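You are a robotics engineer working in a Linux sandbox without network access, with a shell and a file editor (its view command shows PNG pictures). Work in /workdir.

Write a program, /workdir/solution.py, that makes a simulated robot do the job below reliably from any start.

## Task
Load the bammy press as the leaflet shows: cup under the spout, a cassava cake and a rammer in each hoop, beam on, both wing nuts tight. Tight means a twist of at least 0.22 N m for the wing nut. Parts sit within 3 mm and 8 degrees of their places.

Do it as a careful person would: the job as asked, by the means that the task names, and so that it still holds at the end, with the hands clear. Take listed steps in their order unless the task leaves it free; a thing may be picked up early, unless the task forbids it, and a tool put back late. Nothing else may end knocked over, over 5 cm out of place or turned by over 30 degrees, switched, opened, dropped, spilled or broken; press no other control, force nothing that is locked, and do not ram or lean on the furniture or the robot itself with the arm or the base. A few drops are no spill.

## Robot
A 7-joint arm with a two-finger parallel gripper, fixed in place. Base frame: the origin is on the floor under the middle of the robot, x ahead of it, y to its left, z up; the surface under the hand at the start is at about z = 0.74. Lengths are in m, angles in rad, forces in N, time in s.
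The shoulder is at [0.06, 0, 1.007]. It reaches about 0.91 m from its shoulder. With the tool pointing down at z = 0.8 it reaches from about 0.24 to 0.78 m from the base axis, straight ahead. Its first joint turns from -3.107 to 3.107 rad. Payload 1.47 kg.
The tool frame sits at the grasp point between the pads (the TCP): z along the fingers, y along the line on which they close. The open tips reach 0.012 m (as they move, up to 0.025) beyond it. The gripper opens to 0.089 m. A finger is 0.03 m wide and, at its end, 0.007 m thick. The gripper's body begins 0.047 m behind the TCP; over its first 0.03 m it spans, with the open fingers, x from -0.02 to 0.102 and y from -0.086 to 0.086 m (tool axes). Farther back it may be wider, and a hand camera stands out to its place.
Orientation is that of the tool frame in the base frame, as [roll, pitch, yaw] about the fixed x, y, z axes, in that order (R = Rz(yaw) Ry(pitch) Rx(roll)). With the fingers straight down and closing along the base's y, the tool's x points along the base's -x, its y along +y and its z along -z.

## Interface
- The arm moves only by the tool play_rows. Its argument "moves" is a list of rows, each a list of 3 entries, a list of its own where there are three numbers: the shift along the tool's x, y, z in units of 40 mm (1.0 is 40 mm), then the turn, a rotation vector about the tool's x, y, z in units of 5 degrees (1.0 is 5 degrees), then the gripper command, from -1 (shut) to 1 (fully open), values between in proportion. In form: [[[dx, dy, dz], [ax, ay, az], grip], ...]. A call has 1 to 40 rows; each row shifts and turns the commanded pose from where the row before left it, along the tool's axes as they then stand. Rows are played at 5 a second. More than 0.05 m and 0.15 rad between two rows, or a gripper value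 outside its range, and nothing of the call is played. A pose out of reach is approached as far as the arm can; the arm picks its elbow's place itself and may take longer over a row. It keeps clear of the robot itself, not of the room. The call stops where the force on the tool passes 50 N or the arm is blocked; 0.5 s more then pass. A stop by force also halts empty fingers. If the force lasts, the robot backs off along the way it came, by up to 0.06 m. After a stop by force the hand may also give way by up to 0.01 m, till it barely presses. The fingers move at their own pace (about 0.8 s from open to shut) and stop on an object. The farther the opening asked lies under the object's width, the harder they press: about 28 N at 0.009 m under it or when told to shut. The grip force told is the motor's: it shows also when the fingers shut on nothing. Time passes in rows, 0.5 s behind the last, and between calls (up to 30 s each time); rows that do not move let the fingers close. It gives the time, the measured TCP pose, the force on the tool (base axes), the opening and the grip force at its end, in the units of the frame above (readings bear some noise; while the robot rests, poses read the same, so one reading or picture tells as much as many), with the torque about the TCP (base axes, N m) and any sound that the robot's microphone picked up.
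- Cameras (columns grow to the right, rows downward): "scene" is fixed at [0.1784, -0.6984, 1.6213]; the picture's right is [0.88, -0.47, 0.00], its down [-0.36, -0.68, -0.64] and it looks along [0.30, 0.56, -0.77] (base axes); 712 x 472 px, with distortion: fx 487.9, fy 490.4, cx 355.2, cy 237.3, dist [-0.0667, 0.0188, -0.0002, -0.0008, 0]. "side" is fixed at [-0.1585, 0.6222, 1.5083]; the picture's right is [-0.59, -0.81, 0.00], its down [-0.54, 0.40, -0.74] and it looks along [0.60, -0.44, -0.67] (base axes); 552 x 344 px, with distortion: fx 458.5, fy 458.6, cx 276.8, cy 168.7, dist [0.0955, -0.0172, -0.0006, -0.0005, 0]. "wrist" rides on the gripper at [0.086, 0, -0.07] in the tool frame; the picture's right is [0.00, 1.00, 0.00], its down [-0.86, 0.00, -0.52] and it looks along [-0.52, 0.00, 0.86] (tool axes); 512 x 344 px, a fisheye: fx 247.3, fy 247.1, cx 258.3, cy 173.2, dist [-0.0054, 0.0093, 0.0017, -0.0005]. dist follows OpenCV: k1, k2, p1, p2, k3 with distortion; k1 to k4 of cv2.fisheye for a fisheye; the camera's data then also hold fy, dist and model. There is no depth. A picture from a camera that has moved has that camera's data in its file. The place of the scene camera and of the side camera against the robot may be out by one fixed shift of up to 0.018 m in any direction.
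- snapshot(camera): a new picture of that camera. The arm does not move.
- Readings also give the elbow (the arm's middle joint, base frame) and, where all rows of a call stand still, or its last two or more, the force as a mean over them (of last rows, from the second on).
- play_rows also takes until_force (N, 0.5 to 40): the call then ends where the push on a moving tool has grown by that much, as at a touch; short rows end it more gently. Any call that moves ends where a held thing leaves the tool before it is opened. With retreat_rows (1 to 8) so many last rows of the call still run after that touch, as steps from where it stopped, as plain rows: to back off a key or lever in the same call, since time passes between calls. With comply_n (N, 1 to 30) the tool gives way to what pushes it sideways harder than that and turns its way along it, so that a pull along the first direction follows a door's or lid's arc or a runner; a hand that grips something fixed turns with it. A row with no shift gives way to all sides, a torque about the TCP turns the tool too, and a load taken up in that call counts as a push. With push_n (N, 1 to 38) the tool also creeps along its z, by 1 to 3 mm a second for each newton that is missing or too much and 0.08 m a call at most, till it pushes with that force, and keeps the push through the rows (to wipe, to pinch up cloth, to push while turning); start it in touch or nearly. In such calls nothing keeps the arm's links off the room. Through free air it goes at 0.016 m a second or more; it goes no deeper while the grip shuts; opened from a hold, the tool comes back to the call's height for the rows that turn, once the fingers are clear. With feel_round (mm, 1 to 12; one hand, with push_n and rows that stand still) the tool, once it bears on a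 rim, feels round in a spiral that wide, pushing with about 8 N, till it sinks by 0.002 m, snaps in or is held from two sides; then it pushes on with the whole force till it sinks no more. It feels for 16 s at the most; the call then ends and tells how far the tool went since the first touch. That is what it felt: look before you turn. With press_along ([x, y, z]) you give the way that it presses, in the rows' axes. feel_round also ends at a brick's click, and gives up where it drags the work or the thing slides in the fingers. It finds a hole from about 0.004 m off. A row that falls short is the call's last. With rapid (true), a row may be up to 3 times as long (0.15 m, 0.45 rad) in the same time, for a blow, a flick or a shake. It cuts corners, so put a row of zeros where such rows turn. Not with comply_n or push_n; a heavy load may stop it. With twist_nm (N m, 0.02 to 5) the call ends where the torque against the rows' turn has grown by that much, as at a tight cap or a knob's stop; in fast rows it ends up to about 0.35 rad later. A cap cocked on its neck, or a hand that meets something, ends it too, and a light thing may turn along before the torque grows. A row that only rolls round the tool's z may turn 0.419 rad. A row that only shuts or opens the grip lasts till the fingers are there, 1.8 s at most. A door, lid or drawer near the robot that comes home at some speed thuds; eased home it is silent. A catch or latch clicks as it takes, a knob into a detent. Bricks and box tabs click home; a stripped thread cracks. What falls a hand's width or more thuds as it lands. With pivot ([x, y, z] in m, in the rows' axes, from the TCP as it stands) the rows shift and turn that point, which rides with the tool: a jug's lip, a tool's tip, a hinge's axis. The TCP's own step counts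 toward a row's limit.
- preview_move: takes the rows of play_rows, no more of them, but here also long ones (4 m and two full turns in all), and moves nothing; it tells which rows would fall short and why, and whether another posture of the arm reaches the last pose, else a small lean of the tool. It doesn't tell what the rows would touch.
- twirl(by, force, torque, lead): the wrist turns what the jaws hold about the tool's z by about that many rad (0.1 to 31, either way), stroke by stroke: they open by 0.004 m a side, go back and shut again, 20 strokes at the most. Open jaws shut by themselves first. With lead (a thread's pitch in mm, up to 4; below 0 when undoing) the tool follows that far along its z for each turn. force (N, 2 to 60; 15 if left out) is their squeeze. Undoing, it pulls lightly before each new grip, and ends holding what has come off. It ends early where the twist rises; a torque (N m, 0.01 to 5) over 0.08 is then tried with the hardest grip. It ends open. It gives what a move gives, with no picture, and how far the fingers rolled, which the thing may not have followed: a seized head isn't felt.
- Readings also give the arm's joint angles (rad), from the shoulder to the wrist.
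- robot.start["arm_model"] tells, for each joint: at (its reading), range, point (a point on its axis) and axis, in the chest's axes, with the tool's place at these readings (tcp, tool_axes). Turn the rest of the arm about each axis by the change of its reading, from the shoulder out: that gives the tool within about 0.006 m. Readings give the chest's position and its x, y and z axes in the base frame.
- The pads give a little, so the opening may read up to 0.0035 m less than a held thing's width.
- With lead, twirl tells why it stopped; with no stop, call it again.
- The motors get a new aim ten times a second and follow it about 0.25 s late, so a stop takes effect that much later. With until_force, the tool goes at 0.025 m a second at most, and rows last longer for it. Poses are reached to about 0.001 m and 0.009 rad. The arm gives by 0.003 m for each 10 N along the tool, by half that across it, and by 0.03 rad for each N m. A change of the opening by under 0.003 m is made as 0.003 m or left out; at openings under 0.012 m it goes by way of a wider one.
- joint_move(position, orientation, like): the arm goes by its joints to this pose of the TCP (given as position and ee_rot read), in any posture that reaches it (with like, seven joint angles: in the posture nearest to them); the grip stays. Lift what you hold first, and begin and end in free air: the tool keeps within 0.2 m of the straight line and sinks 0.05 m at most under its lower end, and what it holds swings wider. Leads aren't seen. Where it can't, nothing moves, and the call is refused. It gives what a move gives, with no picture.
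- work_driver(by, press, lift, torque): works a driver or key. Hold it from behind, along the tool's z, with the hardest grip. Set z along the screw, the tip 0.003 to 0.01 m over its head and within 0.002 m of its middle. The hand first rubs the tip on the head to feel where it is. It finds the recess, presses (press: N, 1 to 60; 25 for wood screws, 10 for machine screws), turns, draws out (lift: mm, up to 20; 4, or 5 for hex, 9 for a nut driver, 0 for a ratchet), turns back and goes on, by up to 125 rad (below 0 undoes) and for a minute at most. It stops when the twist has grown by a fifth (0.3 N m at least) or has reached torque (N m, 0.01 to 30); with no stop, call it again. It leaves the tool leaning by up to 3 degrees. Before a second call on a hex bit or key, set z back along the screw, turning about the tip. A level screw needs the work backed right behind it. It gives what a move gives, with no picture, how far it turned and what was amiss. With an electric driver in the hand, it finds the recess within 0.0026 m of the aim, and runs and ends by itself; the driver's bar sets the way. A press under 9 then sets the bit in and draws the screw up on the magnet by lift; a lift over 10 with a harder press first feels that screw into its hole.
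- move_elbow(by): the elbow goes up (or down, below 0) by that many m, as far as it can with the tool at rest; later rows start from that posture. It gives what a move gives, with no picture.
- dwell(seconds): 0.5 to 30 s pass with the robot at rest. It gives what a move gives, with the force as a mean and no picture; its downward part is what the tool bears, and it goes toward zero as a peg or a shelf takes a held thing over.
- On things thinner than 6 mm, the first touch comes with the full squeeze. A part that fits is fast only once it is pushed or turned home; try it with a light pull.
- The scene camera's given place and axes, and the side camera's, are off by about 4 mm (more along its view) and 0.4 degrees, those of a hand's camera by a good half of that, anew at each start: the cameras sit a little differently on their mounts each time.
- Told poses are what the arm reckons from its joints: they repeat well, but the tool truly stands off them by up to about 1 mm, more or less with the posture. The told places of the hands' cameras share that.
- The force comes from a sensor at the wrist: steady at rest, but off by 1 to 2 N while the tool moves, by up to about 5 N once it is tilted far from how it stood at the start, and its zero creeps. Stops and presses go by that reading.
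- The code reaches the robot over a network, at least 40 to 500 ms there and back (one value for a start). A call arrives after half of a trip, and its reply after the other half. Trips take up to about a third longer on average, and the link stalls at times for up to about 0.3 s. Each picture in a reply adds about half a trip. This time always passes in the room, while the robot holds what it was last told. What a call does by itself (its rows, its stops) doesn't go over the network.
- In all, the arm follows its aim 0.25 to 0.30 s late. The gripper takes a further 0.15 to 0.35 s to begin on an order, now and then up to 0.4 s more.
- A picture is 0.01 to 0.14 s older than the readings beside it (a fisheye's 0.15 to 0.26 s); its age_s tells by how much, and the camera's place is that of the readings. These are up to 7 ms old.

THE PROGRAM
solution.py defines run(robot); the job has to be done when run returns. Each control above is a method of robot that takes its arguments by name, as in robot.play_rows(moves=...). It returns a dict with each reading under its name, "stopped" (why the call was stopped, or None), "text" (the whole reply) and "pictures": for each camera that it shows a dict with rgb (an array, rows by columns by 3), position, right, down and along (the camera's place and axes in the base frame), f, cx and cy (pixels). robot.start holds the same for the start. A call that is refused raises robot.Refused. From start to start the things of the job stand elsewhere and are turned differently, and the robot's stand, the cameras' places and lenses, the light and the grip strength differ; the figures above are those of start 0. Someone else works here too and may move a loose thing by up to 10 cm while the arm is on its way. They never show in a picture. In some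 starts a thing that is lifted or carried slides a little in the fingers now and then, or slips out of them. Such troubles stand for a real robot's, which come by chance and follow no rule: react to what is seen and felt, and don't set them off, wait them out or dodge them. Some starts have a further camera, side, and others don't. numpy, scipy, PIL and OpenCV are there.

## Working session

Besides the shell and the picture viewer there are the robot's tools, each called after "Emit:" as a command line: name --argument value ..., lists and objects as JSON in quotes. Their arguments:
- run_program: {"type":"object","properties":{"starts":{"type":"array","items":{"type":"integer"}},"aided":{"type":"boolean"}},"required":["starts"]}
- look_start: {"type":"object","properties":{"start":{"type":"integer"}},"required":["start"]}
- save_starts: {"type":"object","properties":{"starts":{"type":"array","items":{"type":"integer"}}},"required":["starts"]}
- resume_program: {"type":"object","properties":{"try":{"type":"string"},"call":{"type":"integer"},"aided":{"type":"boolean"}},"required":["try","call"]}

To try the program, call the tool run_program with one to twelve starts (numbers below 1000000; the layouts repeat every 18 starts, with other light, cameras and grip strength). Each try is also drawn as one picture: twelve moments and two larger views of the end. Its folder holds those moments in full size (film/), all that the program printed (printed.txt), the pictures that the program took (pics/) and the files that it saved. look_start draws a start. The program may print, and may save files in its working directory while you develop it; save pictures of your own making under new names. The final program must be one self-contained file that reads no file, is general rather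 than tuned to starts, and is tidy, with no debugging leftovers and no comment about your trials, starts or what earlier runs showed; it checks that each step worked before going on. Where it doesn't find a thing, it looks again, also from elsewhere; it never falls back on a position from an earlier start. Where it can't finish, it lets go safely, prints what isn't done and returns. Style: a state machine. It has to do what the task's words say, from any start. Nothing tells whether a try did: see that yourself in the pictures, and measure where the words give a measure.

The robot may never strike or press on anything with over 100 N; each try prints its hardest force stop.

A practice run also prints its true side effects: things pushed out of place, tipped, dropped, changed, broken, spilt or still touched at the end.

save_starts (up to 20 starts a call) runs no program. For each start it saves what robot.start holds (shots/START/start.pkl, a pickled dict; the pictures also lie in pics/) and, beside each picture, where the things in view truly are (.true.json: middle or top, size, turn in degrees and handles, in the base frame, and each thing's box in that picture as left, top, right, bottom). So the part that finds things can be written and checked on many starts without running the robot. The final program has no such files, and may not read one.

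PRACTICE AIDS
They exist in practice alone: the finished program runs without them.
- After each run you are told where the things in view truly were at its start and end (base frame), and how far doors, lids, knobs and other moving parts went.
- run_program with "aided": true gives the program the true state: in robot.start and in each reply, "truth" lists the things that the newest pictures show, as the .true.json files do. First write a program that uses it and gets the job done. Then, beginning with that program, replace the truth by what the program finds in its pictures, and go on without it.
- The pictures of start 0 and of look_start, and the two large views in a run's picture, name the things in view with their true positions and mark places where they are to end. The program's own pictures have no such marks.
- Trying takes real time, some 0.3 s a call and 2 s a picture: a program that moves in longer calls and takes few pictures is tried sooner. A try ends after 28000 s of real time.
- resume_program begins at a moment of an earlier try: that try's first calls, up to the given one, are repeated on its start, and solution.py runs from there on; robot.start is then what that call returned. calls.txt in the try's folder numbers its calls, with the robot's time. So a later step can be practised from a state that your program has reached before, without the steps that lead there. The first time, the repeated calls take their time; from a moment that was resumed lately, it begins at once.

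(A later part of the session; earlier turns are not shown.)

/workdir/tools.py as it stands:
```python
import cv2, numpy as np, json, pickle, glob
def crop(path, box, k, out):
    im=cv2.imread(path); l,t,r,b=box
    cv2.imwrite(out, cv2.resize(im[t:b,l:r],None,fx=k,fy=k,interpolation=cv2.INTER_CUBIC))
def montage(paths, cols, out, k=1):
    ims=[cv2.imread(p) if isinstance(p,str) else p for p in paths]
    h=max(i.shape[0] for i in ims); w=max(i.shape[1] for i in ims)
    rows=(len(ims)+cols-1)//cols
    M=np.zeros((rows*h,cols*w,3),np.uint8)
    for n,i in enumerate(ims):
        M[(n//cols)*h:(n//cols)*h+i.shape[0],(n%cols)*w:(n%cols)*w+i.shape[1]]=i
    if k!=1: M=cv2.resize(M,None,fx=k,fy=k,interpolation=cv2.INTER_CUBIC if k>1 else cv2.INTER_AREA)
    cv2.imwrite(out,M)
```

```bash
cd /workdir; cat runs/007*/printed.txt | cut -c1-200| head -12; python3 -c "
from tools import *
L=pickle.load(open(glob.glob('runs/007*/log.pkl')[0],'rb'))
print([l['tag'] for l in L])
montage([cv2.resize(l['pic']['rgb'][:,:,::-1],(512,344)) for l in L],3,'v/a.png')"
```

```text
cake 0.0395 [0.3545, 0.4533, 0.7741] F [0.0, 0.1, 0.2] M [-0.02, 0.0, 0.01] w 0.0395 0.9 [('mean force', [-0.15, 0.03, 0.11])]
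cake 0.039 [0.3544, 0.4535, 0.7732] F [0.0, 0.1, 0.4] M [-0.01, 0.01, 0.01] w 0.0387 1.0 [('mean force', [0.16, 0.16, 0.21])]
cake 0.0385 [0.3546, 0.4534, 0.7736] F [-0.1, -0.1, 0.4] M [0.02, -0.02, 0.0] w 0.0387 0.0 [('mean force', [0.1, 0.18, 0.3]), ('stopped in row 1', 'the held thing left the tool; the commanded pose is 
cake 0.038 [0.3542, 0.4536, 0.7738] F [-0.1, 0.3, 0.9] M [-0.04, -0.01, -0.01] w 0.0385 1.5 [('mean force', [0.09, 0.22, 0.56])]
cake 0.0375 [0.3542, 0.4536, 0.7739] F [0.2, 0.2, 0.6] M [-0.03, 0.03, -0.01] w 0.038 1.5 [('mean force', [0.11, 0.17, 0.43])]
cake 0.037 [0.3547, 0.4538, 0.7742] F [0.2, 0.2, 0.9] M [-0.03, 0.02, -0.01] w 0.0377 1.9 [('mean force', [0.07, 0.17, 0.53])]
cake 0.036 [0.3546, 0.4538, 0.7734] F [0.1, 0.0, 0.4] M [-0.01, 0.02, 0.0] w 0.0372 2.1 [('mean force', [0.15, 0.17, 0.48])]
up [0.3552, 0.4528, 0.7935] F [-0.1, 0.2, -0.1] M [-0.03, -0.02, -0.01] w 0.0369 1.9 []
  truth [([0.355, 0.453, 0.77], 115.0, 0)]
  truth [([0.569, -0.335, 0.749], 147.0, 90)]
nut down [0.5733, -0.3293, 0.7665] F [0.1, 0.5, 0.3] M [-0.06, -0.01, 0.01] w 0.0595 0.0 []
grip [0.5733, -0.3293, 0.7669] F [0.0, 0.4, 0.6] M [-0.04, 0.01, 0.01] w 0.046 27.2 [('mean force', [0.01, 0.49, 0.48])]
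['held', 'pre', 'held', 'flip', 'set', 'set', 'rel', 'upright', 'upright']
```

View /workdir/v/a.png

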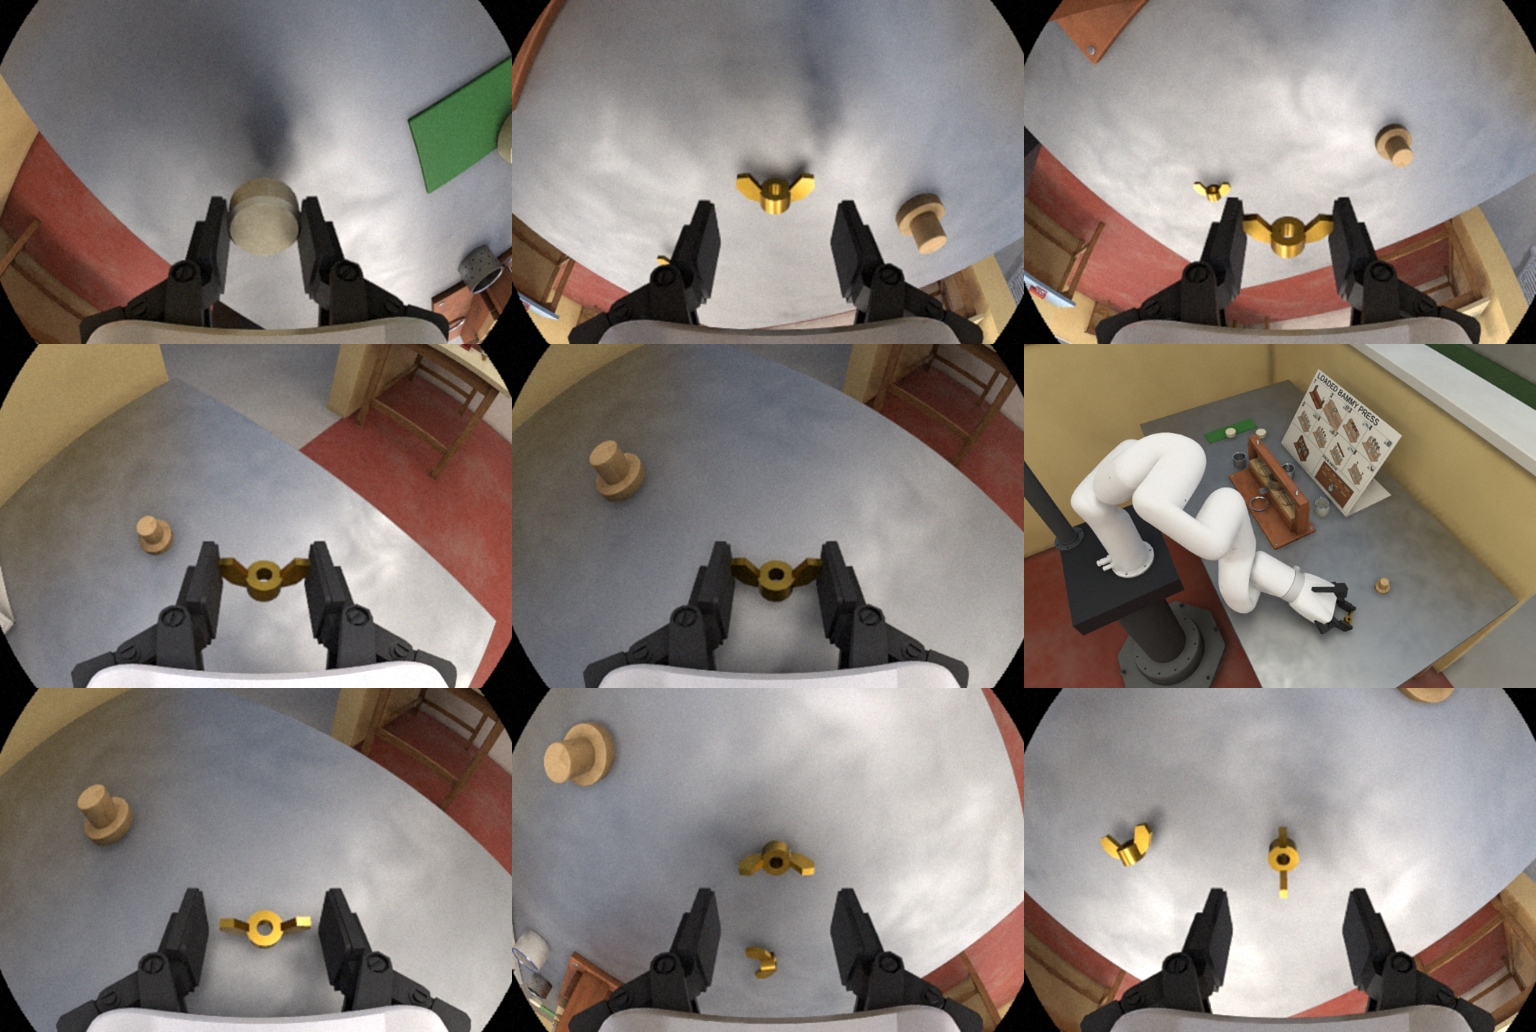

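```bash
cd /workdir && ls -la . dev runs && cat dev/kin.py dev/shape.py
```

```text
.:
total 48
drwxr-xr-x  8 agent agent 4096 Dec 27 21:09 .
drwxr-xr-x 22 root  root  4096 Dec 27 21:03 ..
drwxr-xr-x  2 agent agent 4096 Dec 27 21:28 dev
drwxr-xr-x  2 agent agent 4096 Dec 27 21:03 pics
drwxr-xr-x  8 agent agent 4096 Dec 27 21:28 runs
drwxr-xr-x 20 agent agent 4096 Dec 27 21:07 shots
-rw-r--r--  1 agent agent 9337 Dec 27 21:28 solution.py
drwxr-xr-x  3 agent agent 4096 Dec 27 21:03 start0
-rw-r--r--  1 agent agent  683 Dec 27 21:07 tools.py
drwxr-xr-x  2 agent agent 4096 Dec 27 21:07 v

dev:
total 60
drwxr-xr-x 2 agent agent 4096 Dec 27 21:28 .
drwxr-xr-x 8 agent agent 4096 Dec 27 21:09 ..
-rw-r--r-- 1 agent agent 1067 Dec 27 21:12 base.py
-rw-r--r-- 1 agent agent 1190 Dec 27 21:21 cam0.py
-rw-r--r-- 1 agent agent 3756 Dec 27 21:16 kin.py
-rw-r--r-- 1 agent agent  868 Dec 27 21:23 press.pkl
-rw-r--r-- 1 agent agent 4011 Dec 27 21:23 shape.py
-rw-r--r-- 1 agent agent 1366 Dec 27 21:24 x_cons.py
-rw-r--r-- 1 agent agent 4013 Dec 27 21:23 x_dims.py
-rw-r--r-- 1 agent agent  403 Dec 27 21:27 x_hand.py
-rw-r--r-- 1 agent agent 3353 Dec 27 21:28 x_harness.py
-rw-r--r-- 1 agent agent  842 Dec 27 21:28 x_model0.py
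-rw-r--r-- 1 agent agent  991 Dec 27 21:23 x_parts.py
-rw-r--r-- 1 agent agent 3294 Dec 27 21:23 x_parts2.py
-rw-r--r-- 1 agent agent 1668 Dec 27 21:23 x_press.py

runs:
total 32
drwxr-xr-x 8 agent agent 4096 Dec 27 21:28 .
drwxr-xr-x 8 agent agent 4096 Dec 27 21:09 ..
drwxr-xr-x 3 agent agent 4096 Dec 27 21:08 002_start1
drwxr-xr-x 4 agent agent 4096 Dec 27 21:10 003_start0
drwxr-xr-x 4 agent agent 4096 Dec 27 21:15 004_start0
drwxr-xr-x 4 agent agent 4096 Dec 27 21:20 005_start0
drwxr-xr-x 4 agent agent 4096 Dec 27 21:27 006_start0
drwxr-xr-x 4 agent agent 4096 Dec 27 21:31 007_start0
import math
import numpy as np
import cv2
from scipy.spatial.transform import Rotation

UP = np.array([0.0, 0.0, 1.0])
CAM_AT = np.array([0.086, 0.0, -0.07])
CAM_AXES = np.array([[0.0, -0.8556, -0.5176], [1.0, 0.0, 0.0], [0.0, -0.5176, 0.8556]])


def turn(vector):
    return Rotation.from_rotvec(vector).as_matrix()


def about_z(angle):
    return turn(UP * angle)


def frame(R=None, p=(0, 0, 0)):
    T = np.eye(4)
    if R is not None:
        T[:3, :3] = R
    T[:3, 3] = p
    return T


def inv(T):
    return frame(T[:3, :3].T, -T[:3, :3].T @ T[:3, 3])


def carry(T, points):
    return np.asarray(points) @ T[:3, :3].T + T[:3, 3]


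def shifted(T, by):
    return frame(T[:3, :3], T[:3, 3] + by)


def hand(side, lean=0.0):
    """Tool axes with the camera on the heading `side`; lean > 0 swings the fingers to that side."""
    return about_z(side) @ turn([0, -lean, 0]) @ np.diag([1.0, -1.0, -1.0])


def looking(target, distance, side, lean=0.0):
    R = hand(side, lean)
    return frame(R, np.asarray(target) - R @ (CAM_AXES[:, 2] * distance + CAM_AT))


class Arm:
    """Kinematics in the elbow-up posture (third joint at zero)."""

    def __init__(self, start):
        model = start["arm_model"]
        chest = np.array(start["chest position"], float)
        self.at = np.array(model["at"])
        self.low, self.high = np.array(model["range"]).T
        self.points = np.array(model["point"]) + chest
        self.axes = np.array(model["axis"])
        self.axes /= np.linalg.norm(self.axes, axis=1, keepdims=True)
        self.tcp = np.array(model["tcp"]) + chest
        self.tool = Rotation.from_matrix(np.array(model["tool_axes"]).T).as_matrix()
        self.shoulder = self.points[0]

    def forward(self, q):
        n = len(q)
        R, t = np.tile(np.eye(3), (n, 1, 1)), np.zeros((n, 3))
        points, axes = np.empty((n, 7, 3)), np.empty((n, 7, 3))
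        for j in range(7):
            points[:, j], axes[:, j] = R @ self.points[j] + t, R @ self.axes[j]
            R = R @ turn(np.outer(q[:, j] - self.at[j], self.axes[j]))
            t = points[:, j] - R @ self.points[j]
        T = np.tile(np.eye(4), (n, 1, 1))
        T[:, :3, :3], T[:, :3, 3] = R @ self.tool, R @ self.tcp + t
        return T, points, axes

    def solve(self, poses):
        """Joint angles for each pose, and whether it is reached with room to spare."""
        poses = np.asarray(poses).reshape(-1, 4, 4)
        wrist = poses[:, :3, 3] - 0.247 * poses[:, :3, 2] - self.shoulder
        q = np.tile([0.0, 0.3, 0.0, 1.6, 0.0, 1.2, 0.0], (len(poses), 1))
        q[:, 0] = np.arctan2(wrist[:, 1], wrist[:, 0])
        free = [0, 1, 3, 4, 5, 6]
        for i in range(40):
            T, points, axes = self.forward(q)
            spin = Rotation.from_matrix(poses[:, :3, :3] @ T[:, :3, :3].transpose(0, 2, 1))
            if i == 0:
                quat = spin.as_quat()
                q[:, 6] = 2 * np.arctan2((quat[:, :3] * axes[:, 6]).sum(1), quat[:, 3])
                continue
            error = np.hstack([poses[:, :3, 3] - T[:, :3, 3], 0.3 * spin.as_rotvec()])
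            if np.abs(error).max() < 1e-5:
                break
            J = np.concatenate([np.cross(axes, T[:, None, :3, 3] - points), 0.3 * axes], 2)[:, free]
            step = np.linalg.solve(J @ J.transpose(0, 2, 1) + 2e-4 * np.eye(6), J @ error[..., None])[..., 0]
            q[:, free] += step / np.maximum(1, np.abs(step).max(1, keepdims=True) / 0.4)
            q[:, :6] = np.clip(q[:, :6], self.low[:6], self.high[:6])
            q[:, 3] = np.maximum(q[:, 3], 0.42)
        q[:, 6] = (q[:, 6] + np.pi) % (2 * np.pi) - np.pi
        room = np.minimum(q - self.low, self.high - q).min(1)
        return q, (np.abs(error).max(1) < 4e-4) & (room > 0.08)


class Shape:
    """A rigid thing: convex solids, and the outlines that a camera may see of them."""

    def __init__(self, pitch=0.004):
        self.pitch = pitch
        self.solids = []
        self.points, self.tangents, self.radii = np.zeros((0, 3)), np.zeros((0, 3)), np.zeros(0)

    def _outline(self, points, tangents, radius):
        self.points = np.vstack([self.points, points])
        self.tangents = np.vstack([self.tangents, tangents])
        self.radii = np.r_[self.radii, np.full(len(points), radius)]
        return self

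    def line(self, a, b, radius=0.0, count=None):
        """An edge, or with a radius one flank of a rod."""
        a, b = np.array(a, float), np.array(b, float)
        length = np.linalg.norm(b - a)
        count = count or max(1, round(length / self.pitch))
        along = (np.arange(count) + 1.0)[:, None] / (count + 1)
        return self._outline(a + along * (b - a), np.tile((b - a) / length, (count, 1)), radius)

    def circle(self, x, y, z, radius, thick=0.0, count=None):
        """A round edge; `thick` > 0 is the outer flank of a ring of wire, < 0 the inner one."""
        count = count or max(12, round(2 * np.pi * radius / self.pitch))
        a = np.arange(count) * 2 * np.pi / count
        out = np.c_[np.cos(a), np.sin(a), 0 * a]
        return self._outline([x, y, z] + radius * out, np.cross(UP, out), thick)

    def prism(self, polygon, z0, z1, T=np.eye(4), edges=True):
        polygon = np.array(polygon, float)
        low, high = (carry(T, np.c_[polygon, np.full(len(polygon), z)]) for z in (z0, z1))
        normals = np.vstack([np.cross(np.roll(low, -1, 0) - low, T[:3, 2]), T[:3, 2], -T[:3, 2]])
        normals /= np.linalg.norm(normals, axis=1, keepdims=True)
        corners = np.vstack([low, high])
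        self.solids.append((normals, (normals @ corners.T).max(1), corners))
        for i in range(len(polygon) if edges else 0):
            self.line(low[i - 1], low[i]).line(high[i - 1], high[i]).line(low[i], high[i])
        return self

    def box(self, x0, x1, y0, y1, z0, z1, edges=True):
        (x0, x1), (y0, y1) = sorted((x0, x1)), sorted((y0, y1))
        return self.prism([(x0, y0), (x1, y0), (x1, y1), (x0, y1)], z0, z1, edges=edges)

    def drum(self, x, y, radius, z0, z1, rims=True, flanks=True):
        a = np.arange(16) * np.pi / 8
        self.prism(np.c_[x + radius * np.cos(a), y + radius * np.sin(a)], z0, z1, edges=False)
        if rims:
            self.circle(x, y, z0, radius).circle(x, y, z1, radius)
        if flanks:
            self.line((x, y, z0), (x, y, z1), radius).line((x, y, z0), (x, y, z1), -radius)
        return self

    def contour(self, eye):
        """The outline points as they lie for an eye at this place (in the shape's frame)."""
        sight = eye - self.points
        sight -= (sight * self.tangents).sum(1, keepdims=True) * self.tangents
        distance = np.linalg.norm(sight, axis=1, keepdims=True) + 1e-9
        sight /= distance
        radius = self.radii[:, None]
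        sine = np.minimum(np.abs(radius) / distance, 1)
        return self.points + radius * np.sqrt(1 - sine ** 2) * np.cross(self.tangents, sight) + np.abs(radius) * sine * sight

    def hides(self, eye, points, swell=-0.0003):
        """Which of the points have one of the solids between them and the eye."""
        hidden = np.zeros(len(points), bool)
        for normals, offsets, _ in self.solids:
            gap = offsets + swell - points @ normals.T
            rate = (eye - points) @ normals.T
            at = gap / np.where(np.abs(rate) < 1e-12, 1e-12, rate)
            enter = np.maximum(np.where(rate < 0, at, 0).max(1), 0)
            leave = np.minimum(np.where(rate >= 0, at, 1).min(1), 1)
            hidden |= enter < leave
        return hidden

    def distance(self, points):
        """About how far each point is from the solids (below zero inside)."""
        return np.min([(points @ normals.T - offsets).max(-1) for normals, offsets, _ in self.solids], 0)
```

```bash
cd /workdir && cat dev/x_harness.py dev/cam0.py dev/x_dims.py tools.py; sed -n '/^def run/,$p' solution.py
```

```text
import pickle
np.set_printoptions(suppress=True,linewidth=170,precision=4)
d=np.radians
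class H:
    def __init__(s,robot):
        s.robot=robot; s.arm=Arm(robot.start if 'arm_model' in robot.start else START0); s.r=robot.start; s.log=[]; s.grip=1; s.cmd=s.pose()
    def pose(s): return frame(Rotation.from_euler('xyz',s.r['ee_rot']).as_matrix(),s.r['position'])
    def jm(s,T):
        q,ok=s.arm.solve(T)
        if not ok[0]: print('no ik',T[:3,3],q[0]); return False
        try: s.r=s.robot.joint_move(position=T[:3,3].tolist(),orientation=Rotation.from_matrix(T[:3,:3]).as_euler('xyz').tolist(),like=q[0].tolist())
        except s.robot.Refused as e: print('refused',e); return False
        s.cmd=T
        dq=np.abs(np.array(s.r['joint angles'])-q[0]).max()
        if dq>0.3 or s.r['stopped']: print('posture',q[0],s.r['joint angles'],s.r['stopped'])
        return True
    def line(s,T,step=0.04,rot=0.12,**kw):
        A=s.cmd; rv=Rotation.from_matrix(A[:3,:3].T@T[:3,:3]).as_rotvec(); dp=T[:3,3]-A[:3,3]
        n=max(1,int(np.ceil(max(np.linalg.norm(dp)/step,np.linalg.norm(rv)/rot))))
        rows=[[((A[:3,:3]@turn(rv*i/n)).T@dp/n/0.04).tolist(),(np.degrees(rv)/n/5).tolist(),s.grip] for i in range(n)]
        s.cmd=T
        while rows:
            s.r=s.robot.play_rows(moves=rows[:40],**kw); rows=rows[40:]
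            if s.r['stopped']: s.cmd=s.pose(); break
        return s.r
    def jaws(s,w):
        s.grip=float(np.clip(w/0.0445-1,-1,1)); s.r=s.robot.play_rows(moves=[[[0,0,0],[0,0,0],s.grip]]); return s.r
    def snap(s,tag,cam='wrist'):
        r=s.robot.snapshot(camera=cam); p=r['pictures'][cam]
        s.log.append(dict(tag=tag,cam=cam,pic=p,truth=r.get('truth'),r={k:v for k,v in s.r.items() if k!='pictures'}))
        R=np.c_[p['right'],p['down'],p['along']]@CAM_AXES.T
        return frame(Rotation.from_matrix(R).as_matrix(),p['position']-R@CAM_AT)
    def save(s): pickle.dump(s.log,open('log.pkl','wb'))
def diff(A,B): return np.round((A[:3,3]-B[:3,3])*1000,2),np.round(Rotation.from_matrix(A[:3,:3]@B[:3,:3].T).as_rotvec()*1000,1)
def tip(w): return 0.012+np.sqrt(0.055**2-(0.035465-(0.0889-w)/2)**2)-0.042039
def say(h,tag):
    r=h.r; print(tag,r['position'],'F',r['wrist_force'],'M',r['torque'],'w',r['width'],r['finger_force'],[(k,r[k]) for k in r if k not in('stopped','text','clock','position','ee_rot','wrist_force','torque','width','finger_force','joint angles','elbow','chest position','chest axes','pictures','truth','arm_model',"joints allow a turn about the tool's z of")])
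def see(h,tag,name):
    h.r=h.robot.dwell(seconds=0.5); h.snap(tag); print('  truth',[(t['centre'],t['yaw'],t['tilt']) for t in h.log[-1]['truth'] or [] if name in t['name'] and np.linalg.norm(np.array(t['centre'])-h.r['position'])<0.15])
def above(T,z): T=T.copy(); T[2,3]=z; return T
def pick(h,T,w0,w1,name,safe=0.97):
    h.jm(above(T,safe)); h.jaws(w0); h.line(shifted(T,UP*0.03)); see(h,'pre',name); h.line(T,step=0.01,until_force=8); say(h,name+' down'); h.jaws(w1); say(h,'grip'); h.line(above(T,safe)); say(h,'up'); see(h,'held',name)
def put(h,T,hover,w0,name,safe=0.97,f=6):
    h.jm(above(T,safe)); h.line(shifted(T,UP*hover)); see(h,'hover',name); h.line(shifted(T,-UP*0.002),step=0.005,until_force=f); say(h,name+' put %s'%T[:3,3]); see(h,'put',name); h.jaws(w0); h.line(above(T,safe)); see(h,'done',name)
import sys; sys.path.insert(0,'/workdir/dev'); sys.path.insert(0,'/workdir')
from kin import *
from tools import *
np.set_printoptions(suppress=True,linewidth=170,precision=4)
def campose(p): return frame(Rotation.from_matrix(np.c_[p['right'],p['down'],p['along']]).as_matrix(),p['position'])
def proj(p,T,P):
    c=carry(inv(T),P); r=np.hypot(c[...,0],c[...,1])+1e-12; th=np.arctan2(r,c[...,2]); k=p['dist']; t2=th*th
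    if p['model']=='fisheye': s=th*(1+t2*(k[0]+t2*(k[1]+t2*(k[2]+t2*k[3]))))/r
    else: q=(r/c[...,2])**2; s=(1+k[0]*q+k[1]*q*q)/c[...,2]
    return np.stack([p['f']*s*c[...,0]+p['cx'],p['fy']*s*c[...,1]+p['cy']],-1)
def plane(p,T,F,w,h,res,grid=0.01):
    X,Y=np.meshgrid(np.arange(-w,w,res),np.arange(h,-h,-res)); uv=proj(p,T,carry(F,np.stack([X,Y,0*X],-1))).astype(np.float32)
    im=cv2.remap(p['rgb'][:,:,::-1],uv[...,0],uv[...,1],cv2.INTER_CUBIC)
    if grid:
        for x in np.arange(-20,21)*grid:
            for y in np.arange(-20,21)*grid:
                big=abs(round(x/grid))%5==0 and abs(round(y/grid))%5==0
                cv2.circle(im,(int(round((x+w)/res)),int(round((h-y)/res))),2 if big else 0,(0,255,0) if big else (255,255,255),-1)
    return im
import sys; sys.path.insert(0,'/workdir/dev')
from cam0 import *
exec(open('/workdir/dev/shape.py').read())
from scipy.optimize import least_squares
def prep(p,gamma=1.0):
    f=(p['rgb'].astype(np.float32)/255)**gamma*255
    return cv2.GaussianBlur(f,(0,0),0.6)
def gmask(p):
    g=p['rgb'].max(2); m=np.zeros(g.shape,np.uint8)
    for poly in ([(150,205),(172,205),(184,250),(170,314),(0,344),(0,320),(90,290)],[(355,205),(378,205),(440,290),(512,320),(512,344),(355,314),(343,250)],[(0,344),(90,312),(440,312),(512,344)]):
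        cv2.fillPoly(m,[np.array(poly)],1)
    Y,X=np.indices(g.shape); m[np.hypot(X-258,Y-173)>252]=1; m[:3]=1; m[:,:3]=1; m[:,-3:]=1; m[-3:]=1
    return m==0
def search(img,uv,n,reach):
    s=np.arange(-reach-1.5,reach+1.51,0.5); t=n[:,::-1]*[1,-1]
    prof=0
    for k in (-1.2,0,1.2):
        g=(uv[:,None]+s[None,:,None]*n[:,None]+k*t[:,None]).astype(np.float32)
        prof=prof+cv2.remap(img,g[...,0],g[...,1],cv2.INTER_CUBIC)/3
    gr=np.linalg.norm(prof[:,2:]-prof[:,:-2],axis=2); s=s[1:-1]
    pk=(gr[:,1:-1]>=gr[:,:-2])&(gr[:,1:-1]>gr[:,2:])
    sc=np.where(pk,gr[:,1:-1],0)*np.exp(-0.5*(s[1:-1]/(reach*0.7))**2)
    i=sc.argmax(1)+1; r=np.arange(len(uv)); a,b,c=gr[r,i-1],gr[r,i],gr[r,i+1]
    off=s[i]+0.25*(a-c)/np.minimum(a-2*b+c,-1e-6)
    return off,np.where(sc.max(1)>0,b,0)
def posef(x): return frame(turn(x[3:6]),x[:3])
def fit(pics,build,x0,free,reaches=(8,6,4,3,2,2,1.5),gamma=1.0,scale=0.5,camf=None,verbose=True,floor=6):
    """x0: dict; build(x)->(shape,T); mount from x['mx']..; """
    x=dict(x0); imgs=[prep(p,gamma) for p in pics]; masks=[gmask(p) for p in pics]; cams=[campose(p) for p in pics]
    def mount(x): return frame(turn([x.get(k,0) for k in('ra','rb','rc')]),[x.get(k,0) for k in('mx','my','mz')])
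    def pj(i,x,S,T,tang=False):
        C=cams[i]@mount(x); eye=carry(inv(T),C[:3,3]); P=S.contour(eye); p=dict(pics[i]); p['f']*=1+x.get('df',0); p['fy']*=1+x.get('df',0)+x.get('dfy',0); p['cx']+=x.get('dcx',0)*1000; p['cy']+=x.get('dcy',0)*1000; p['dist']=np.array(p['dist'])+[x.get('k1',0),0,0,0]
        uv=proj(p,C,carry(T,P))
        if not tang: return uv
        t=proj(p,C,carry(T,P+S.tangents*1e-4))-uv; ln=np.linalg.norm(t,axis=1); t/=ln[:,None]+1e-12
        ui=np.round(uv).astype(int); ok=(ui>=0).all(1)&(ui<[512,344]).all(1)
        ok[ok]=masks[i][ui[ok,1],ui[ok,0]]; ok&=~S.hides(eye,P)
        return uv,t[:,::-1]*[1,-1],ok
    for reach in reaches:
        S,T=build(x); M=[]
        for i in range(len(pics)):
            uv,n,ok=pj(i,x,S,T,True)
            if ok.sum()==0: M.append((ok,uv[ok],n[ok],np.zeros(0))); continue
            off,st=search(imgs[i],uv[ok],n[ok],reach)
            M.append((ok,uv[ok]+off[:,None]*n[ok],n[ok],np.clip((st-floor*0.5)/(3*floor),0,1)))
        def res(v):
            y=dict(x); y.update(zip(free,v)); S,T=build(y)
            return np.concatenate([((pj(i,y,S,T)[m[0]]-m[1])*m[2]).sum(1) for i,m in enumerate(M)])
        w0=np.concatenate([m[3] for m in M]); v=np.array([x.get(k,0) for k in free],float)
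        r0=res(v); J=np.stack([(res(v+1e-6*e)-r0)/1e-6 for e in np.eye(len(v))],1); dv=0*v
        for it in range(8):
            r=r0+J@dv; w=w0/(1+(r/max(scale,reach/3*0.7**it))**2)**2
            Hs=J.T@(J*w[:,None])+np.eye(len(v))*1e2; dv=-np.linalg.solve(Hs,J.T@(w*r0))
        x.update(zip(free,v+dv))
    sd=np.sqrt(np.diag(np.linalg.inv(Hs)))*0.5
    if verbose: print('rms %.3f inl %.3f med %.3f'%(np.sqrt((w*r*r).sum()/w.sum()),w.sum()/w0.sum(),np.median(np.abs(r[w0>0.5]))),' '.join('%s=%.2f(%.2f)'%(k,x[k]*1000,s*1000) for k,s in zip(free,sd)))
    def draw(i,k=3,pad=25):
        S,T=build(x); uv,n,ok=pj(i,x,S,T,True); l,t=np.maximum(uv[ok].min(0).astype(int)-pad,0); r_,b=uv[ok].max(0).astype(int)+pad
        im=cv2.resize(pics[i]['rgb'][t:b,l:r_,::-1],None,fx=k,fy=k,interpolation=cv2.INTER_CUBIC)
        for u in uv[ok]: cv2.circle(im,tuple(np.round((u-[l,t]+0.5)*k-0.5).astype(int).tolist()),1 if k>3 else 0,(0,255,0),-1)
        return im
    return x,draw
import cv2, numpy as np, json, pickle, glob
def crop(path, box, k, out):
    im=cv2.imread(path); l,t,r,b=box
    cv2.imwrite(out, cv2.resize(im[t:b,l:r],None,fx=k,fy=k,interpolation=cv2.INTER_CUBIC))
def montage(paths, cols, out, k=1):
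    ims=[cv2.imread(p) if isinstance(p,str) else p for p in paths]
    h=max(i.shape[0] for i in ims); w=max(i.shape[1] for i in ims)
    rows=(len(ims)+cols-1)//cols
    M=np.zeros((rows*h,cols*w,3),np.uint8)
    for n,i in enumerate(ims):
        M[(n//cols)*h:(n//cols)*h+i.shape[0],(n%cols)*w:(n%cols)*w+i.shape[1]]=i
    if k!=1: M=cv2.resize(M,None,fx=k,fy=k,interpolation=cv2.INTER_CUBIC if k>1 else cv2.INTER_AREA)
    cv2.imwrite(out,M)
def run(robot):
    h=H(robot); h.r=robot.dwell(seconds=0.5); h.cmd=h.pose(); D=np.array([0.0011,-0.0007,0]); PX,PY=0.5450,0.0004
    z=0.750+tip(0.041)
    T=frame(hand(d(57)),np.array([0.3548,0.4533,z]))
    h.jm(above(T,0.97)); h.jaws(0.055); h.line(T)
    for w in (0.0395,0.039,0.0385,0.038,0.0375,0.037,0.036):
        h.jaws(0.046); h.jaws(w); say(h,'cake %g'%w)
        if h.r['finger_force']>2: break
    h.line(shifted(T,UP*0.02)); say(h,'up'); see(h,'held','cake'); h.line(T); h.jaws(0.06); h.line(above(T,0.97))
    N=frame(about_z(2.5637)@turn([np.pi/2,0,0]),np.array([0.5619,-0.3439,0.7495])+D)
    c=carry(N,[0,0,0.016]); a,b=0.0007,0.0055
    R=hand(d(57),-d(10)); T=frame(R,c-R@[a,0,tip(0.046)-b])
    pick(h,T,0.06,0.035,'nut',safe=0.9)
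    G=inv(T)@N
    R=hand(d(-45),d(60)); P=frame(R,[0.5,-0.45,0.8]); low=carry(P@G,[[0,y,0] for y in(-.0095,.0095)])[:,2].min(); P[2,3]+=0.7405-low
    print('nut axis',(P@G)[:3,2],'finger low',carry(P,[-0.015,0,tip(0.046)]))
    h.jm(above(P,0.88)); see(h,'flip','nut'); h.line(shifted(P,UP*0.01)); h.line(P,step=0.005,until_force=3); say(h,'set'); see(h,'set','nut'); h.snap('set','scene'); h.jaws(0.06); see(h,'rel','nut')
    h.line(shifted(h.cmd,-R[:,2]*0.04+UP*0.03)); h.line(above(h.cmd,0.9)); 
    c=carry(P@G,[0,0,0.008])
    for side in(-45,45):
        h.jm(looking(c,0.15,d(side))); see(h,'upright','nut')
    h.save()
```

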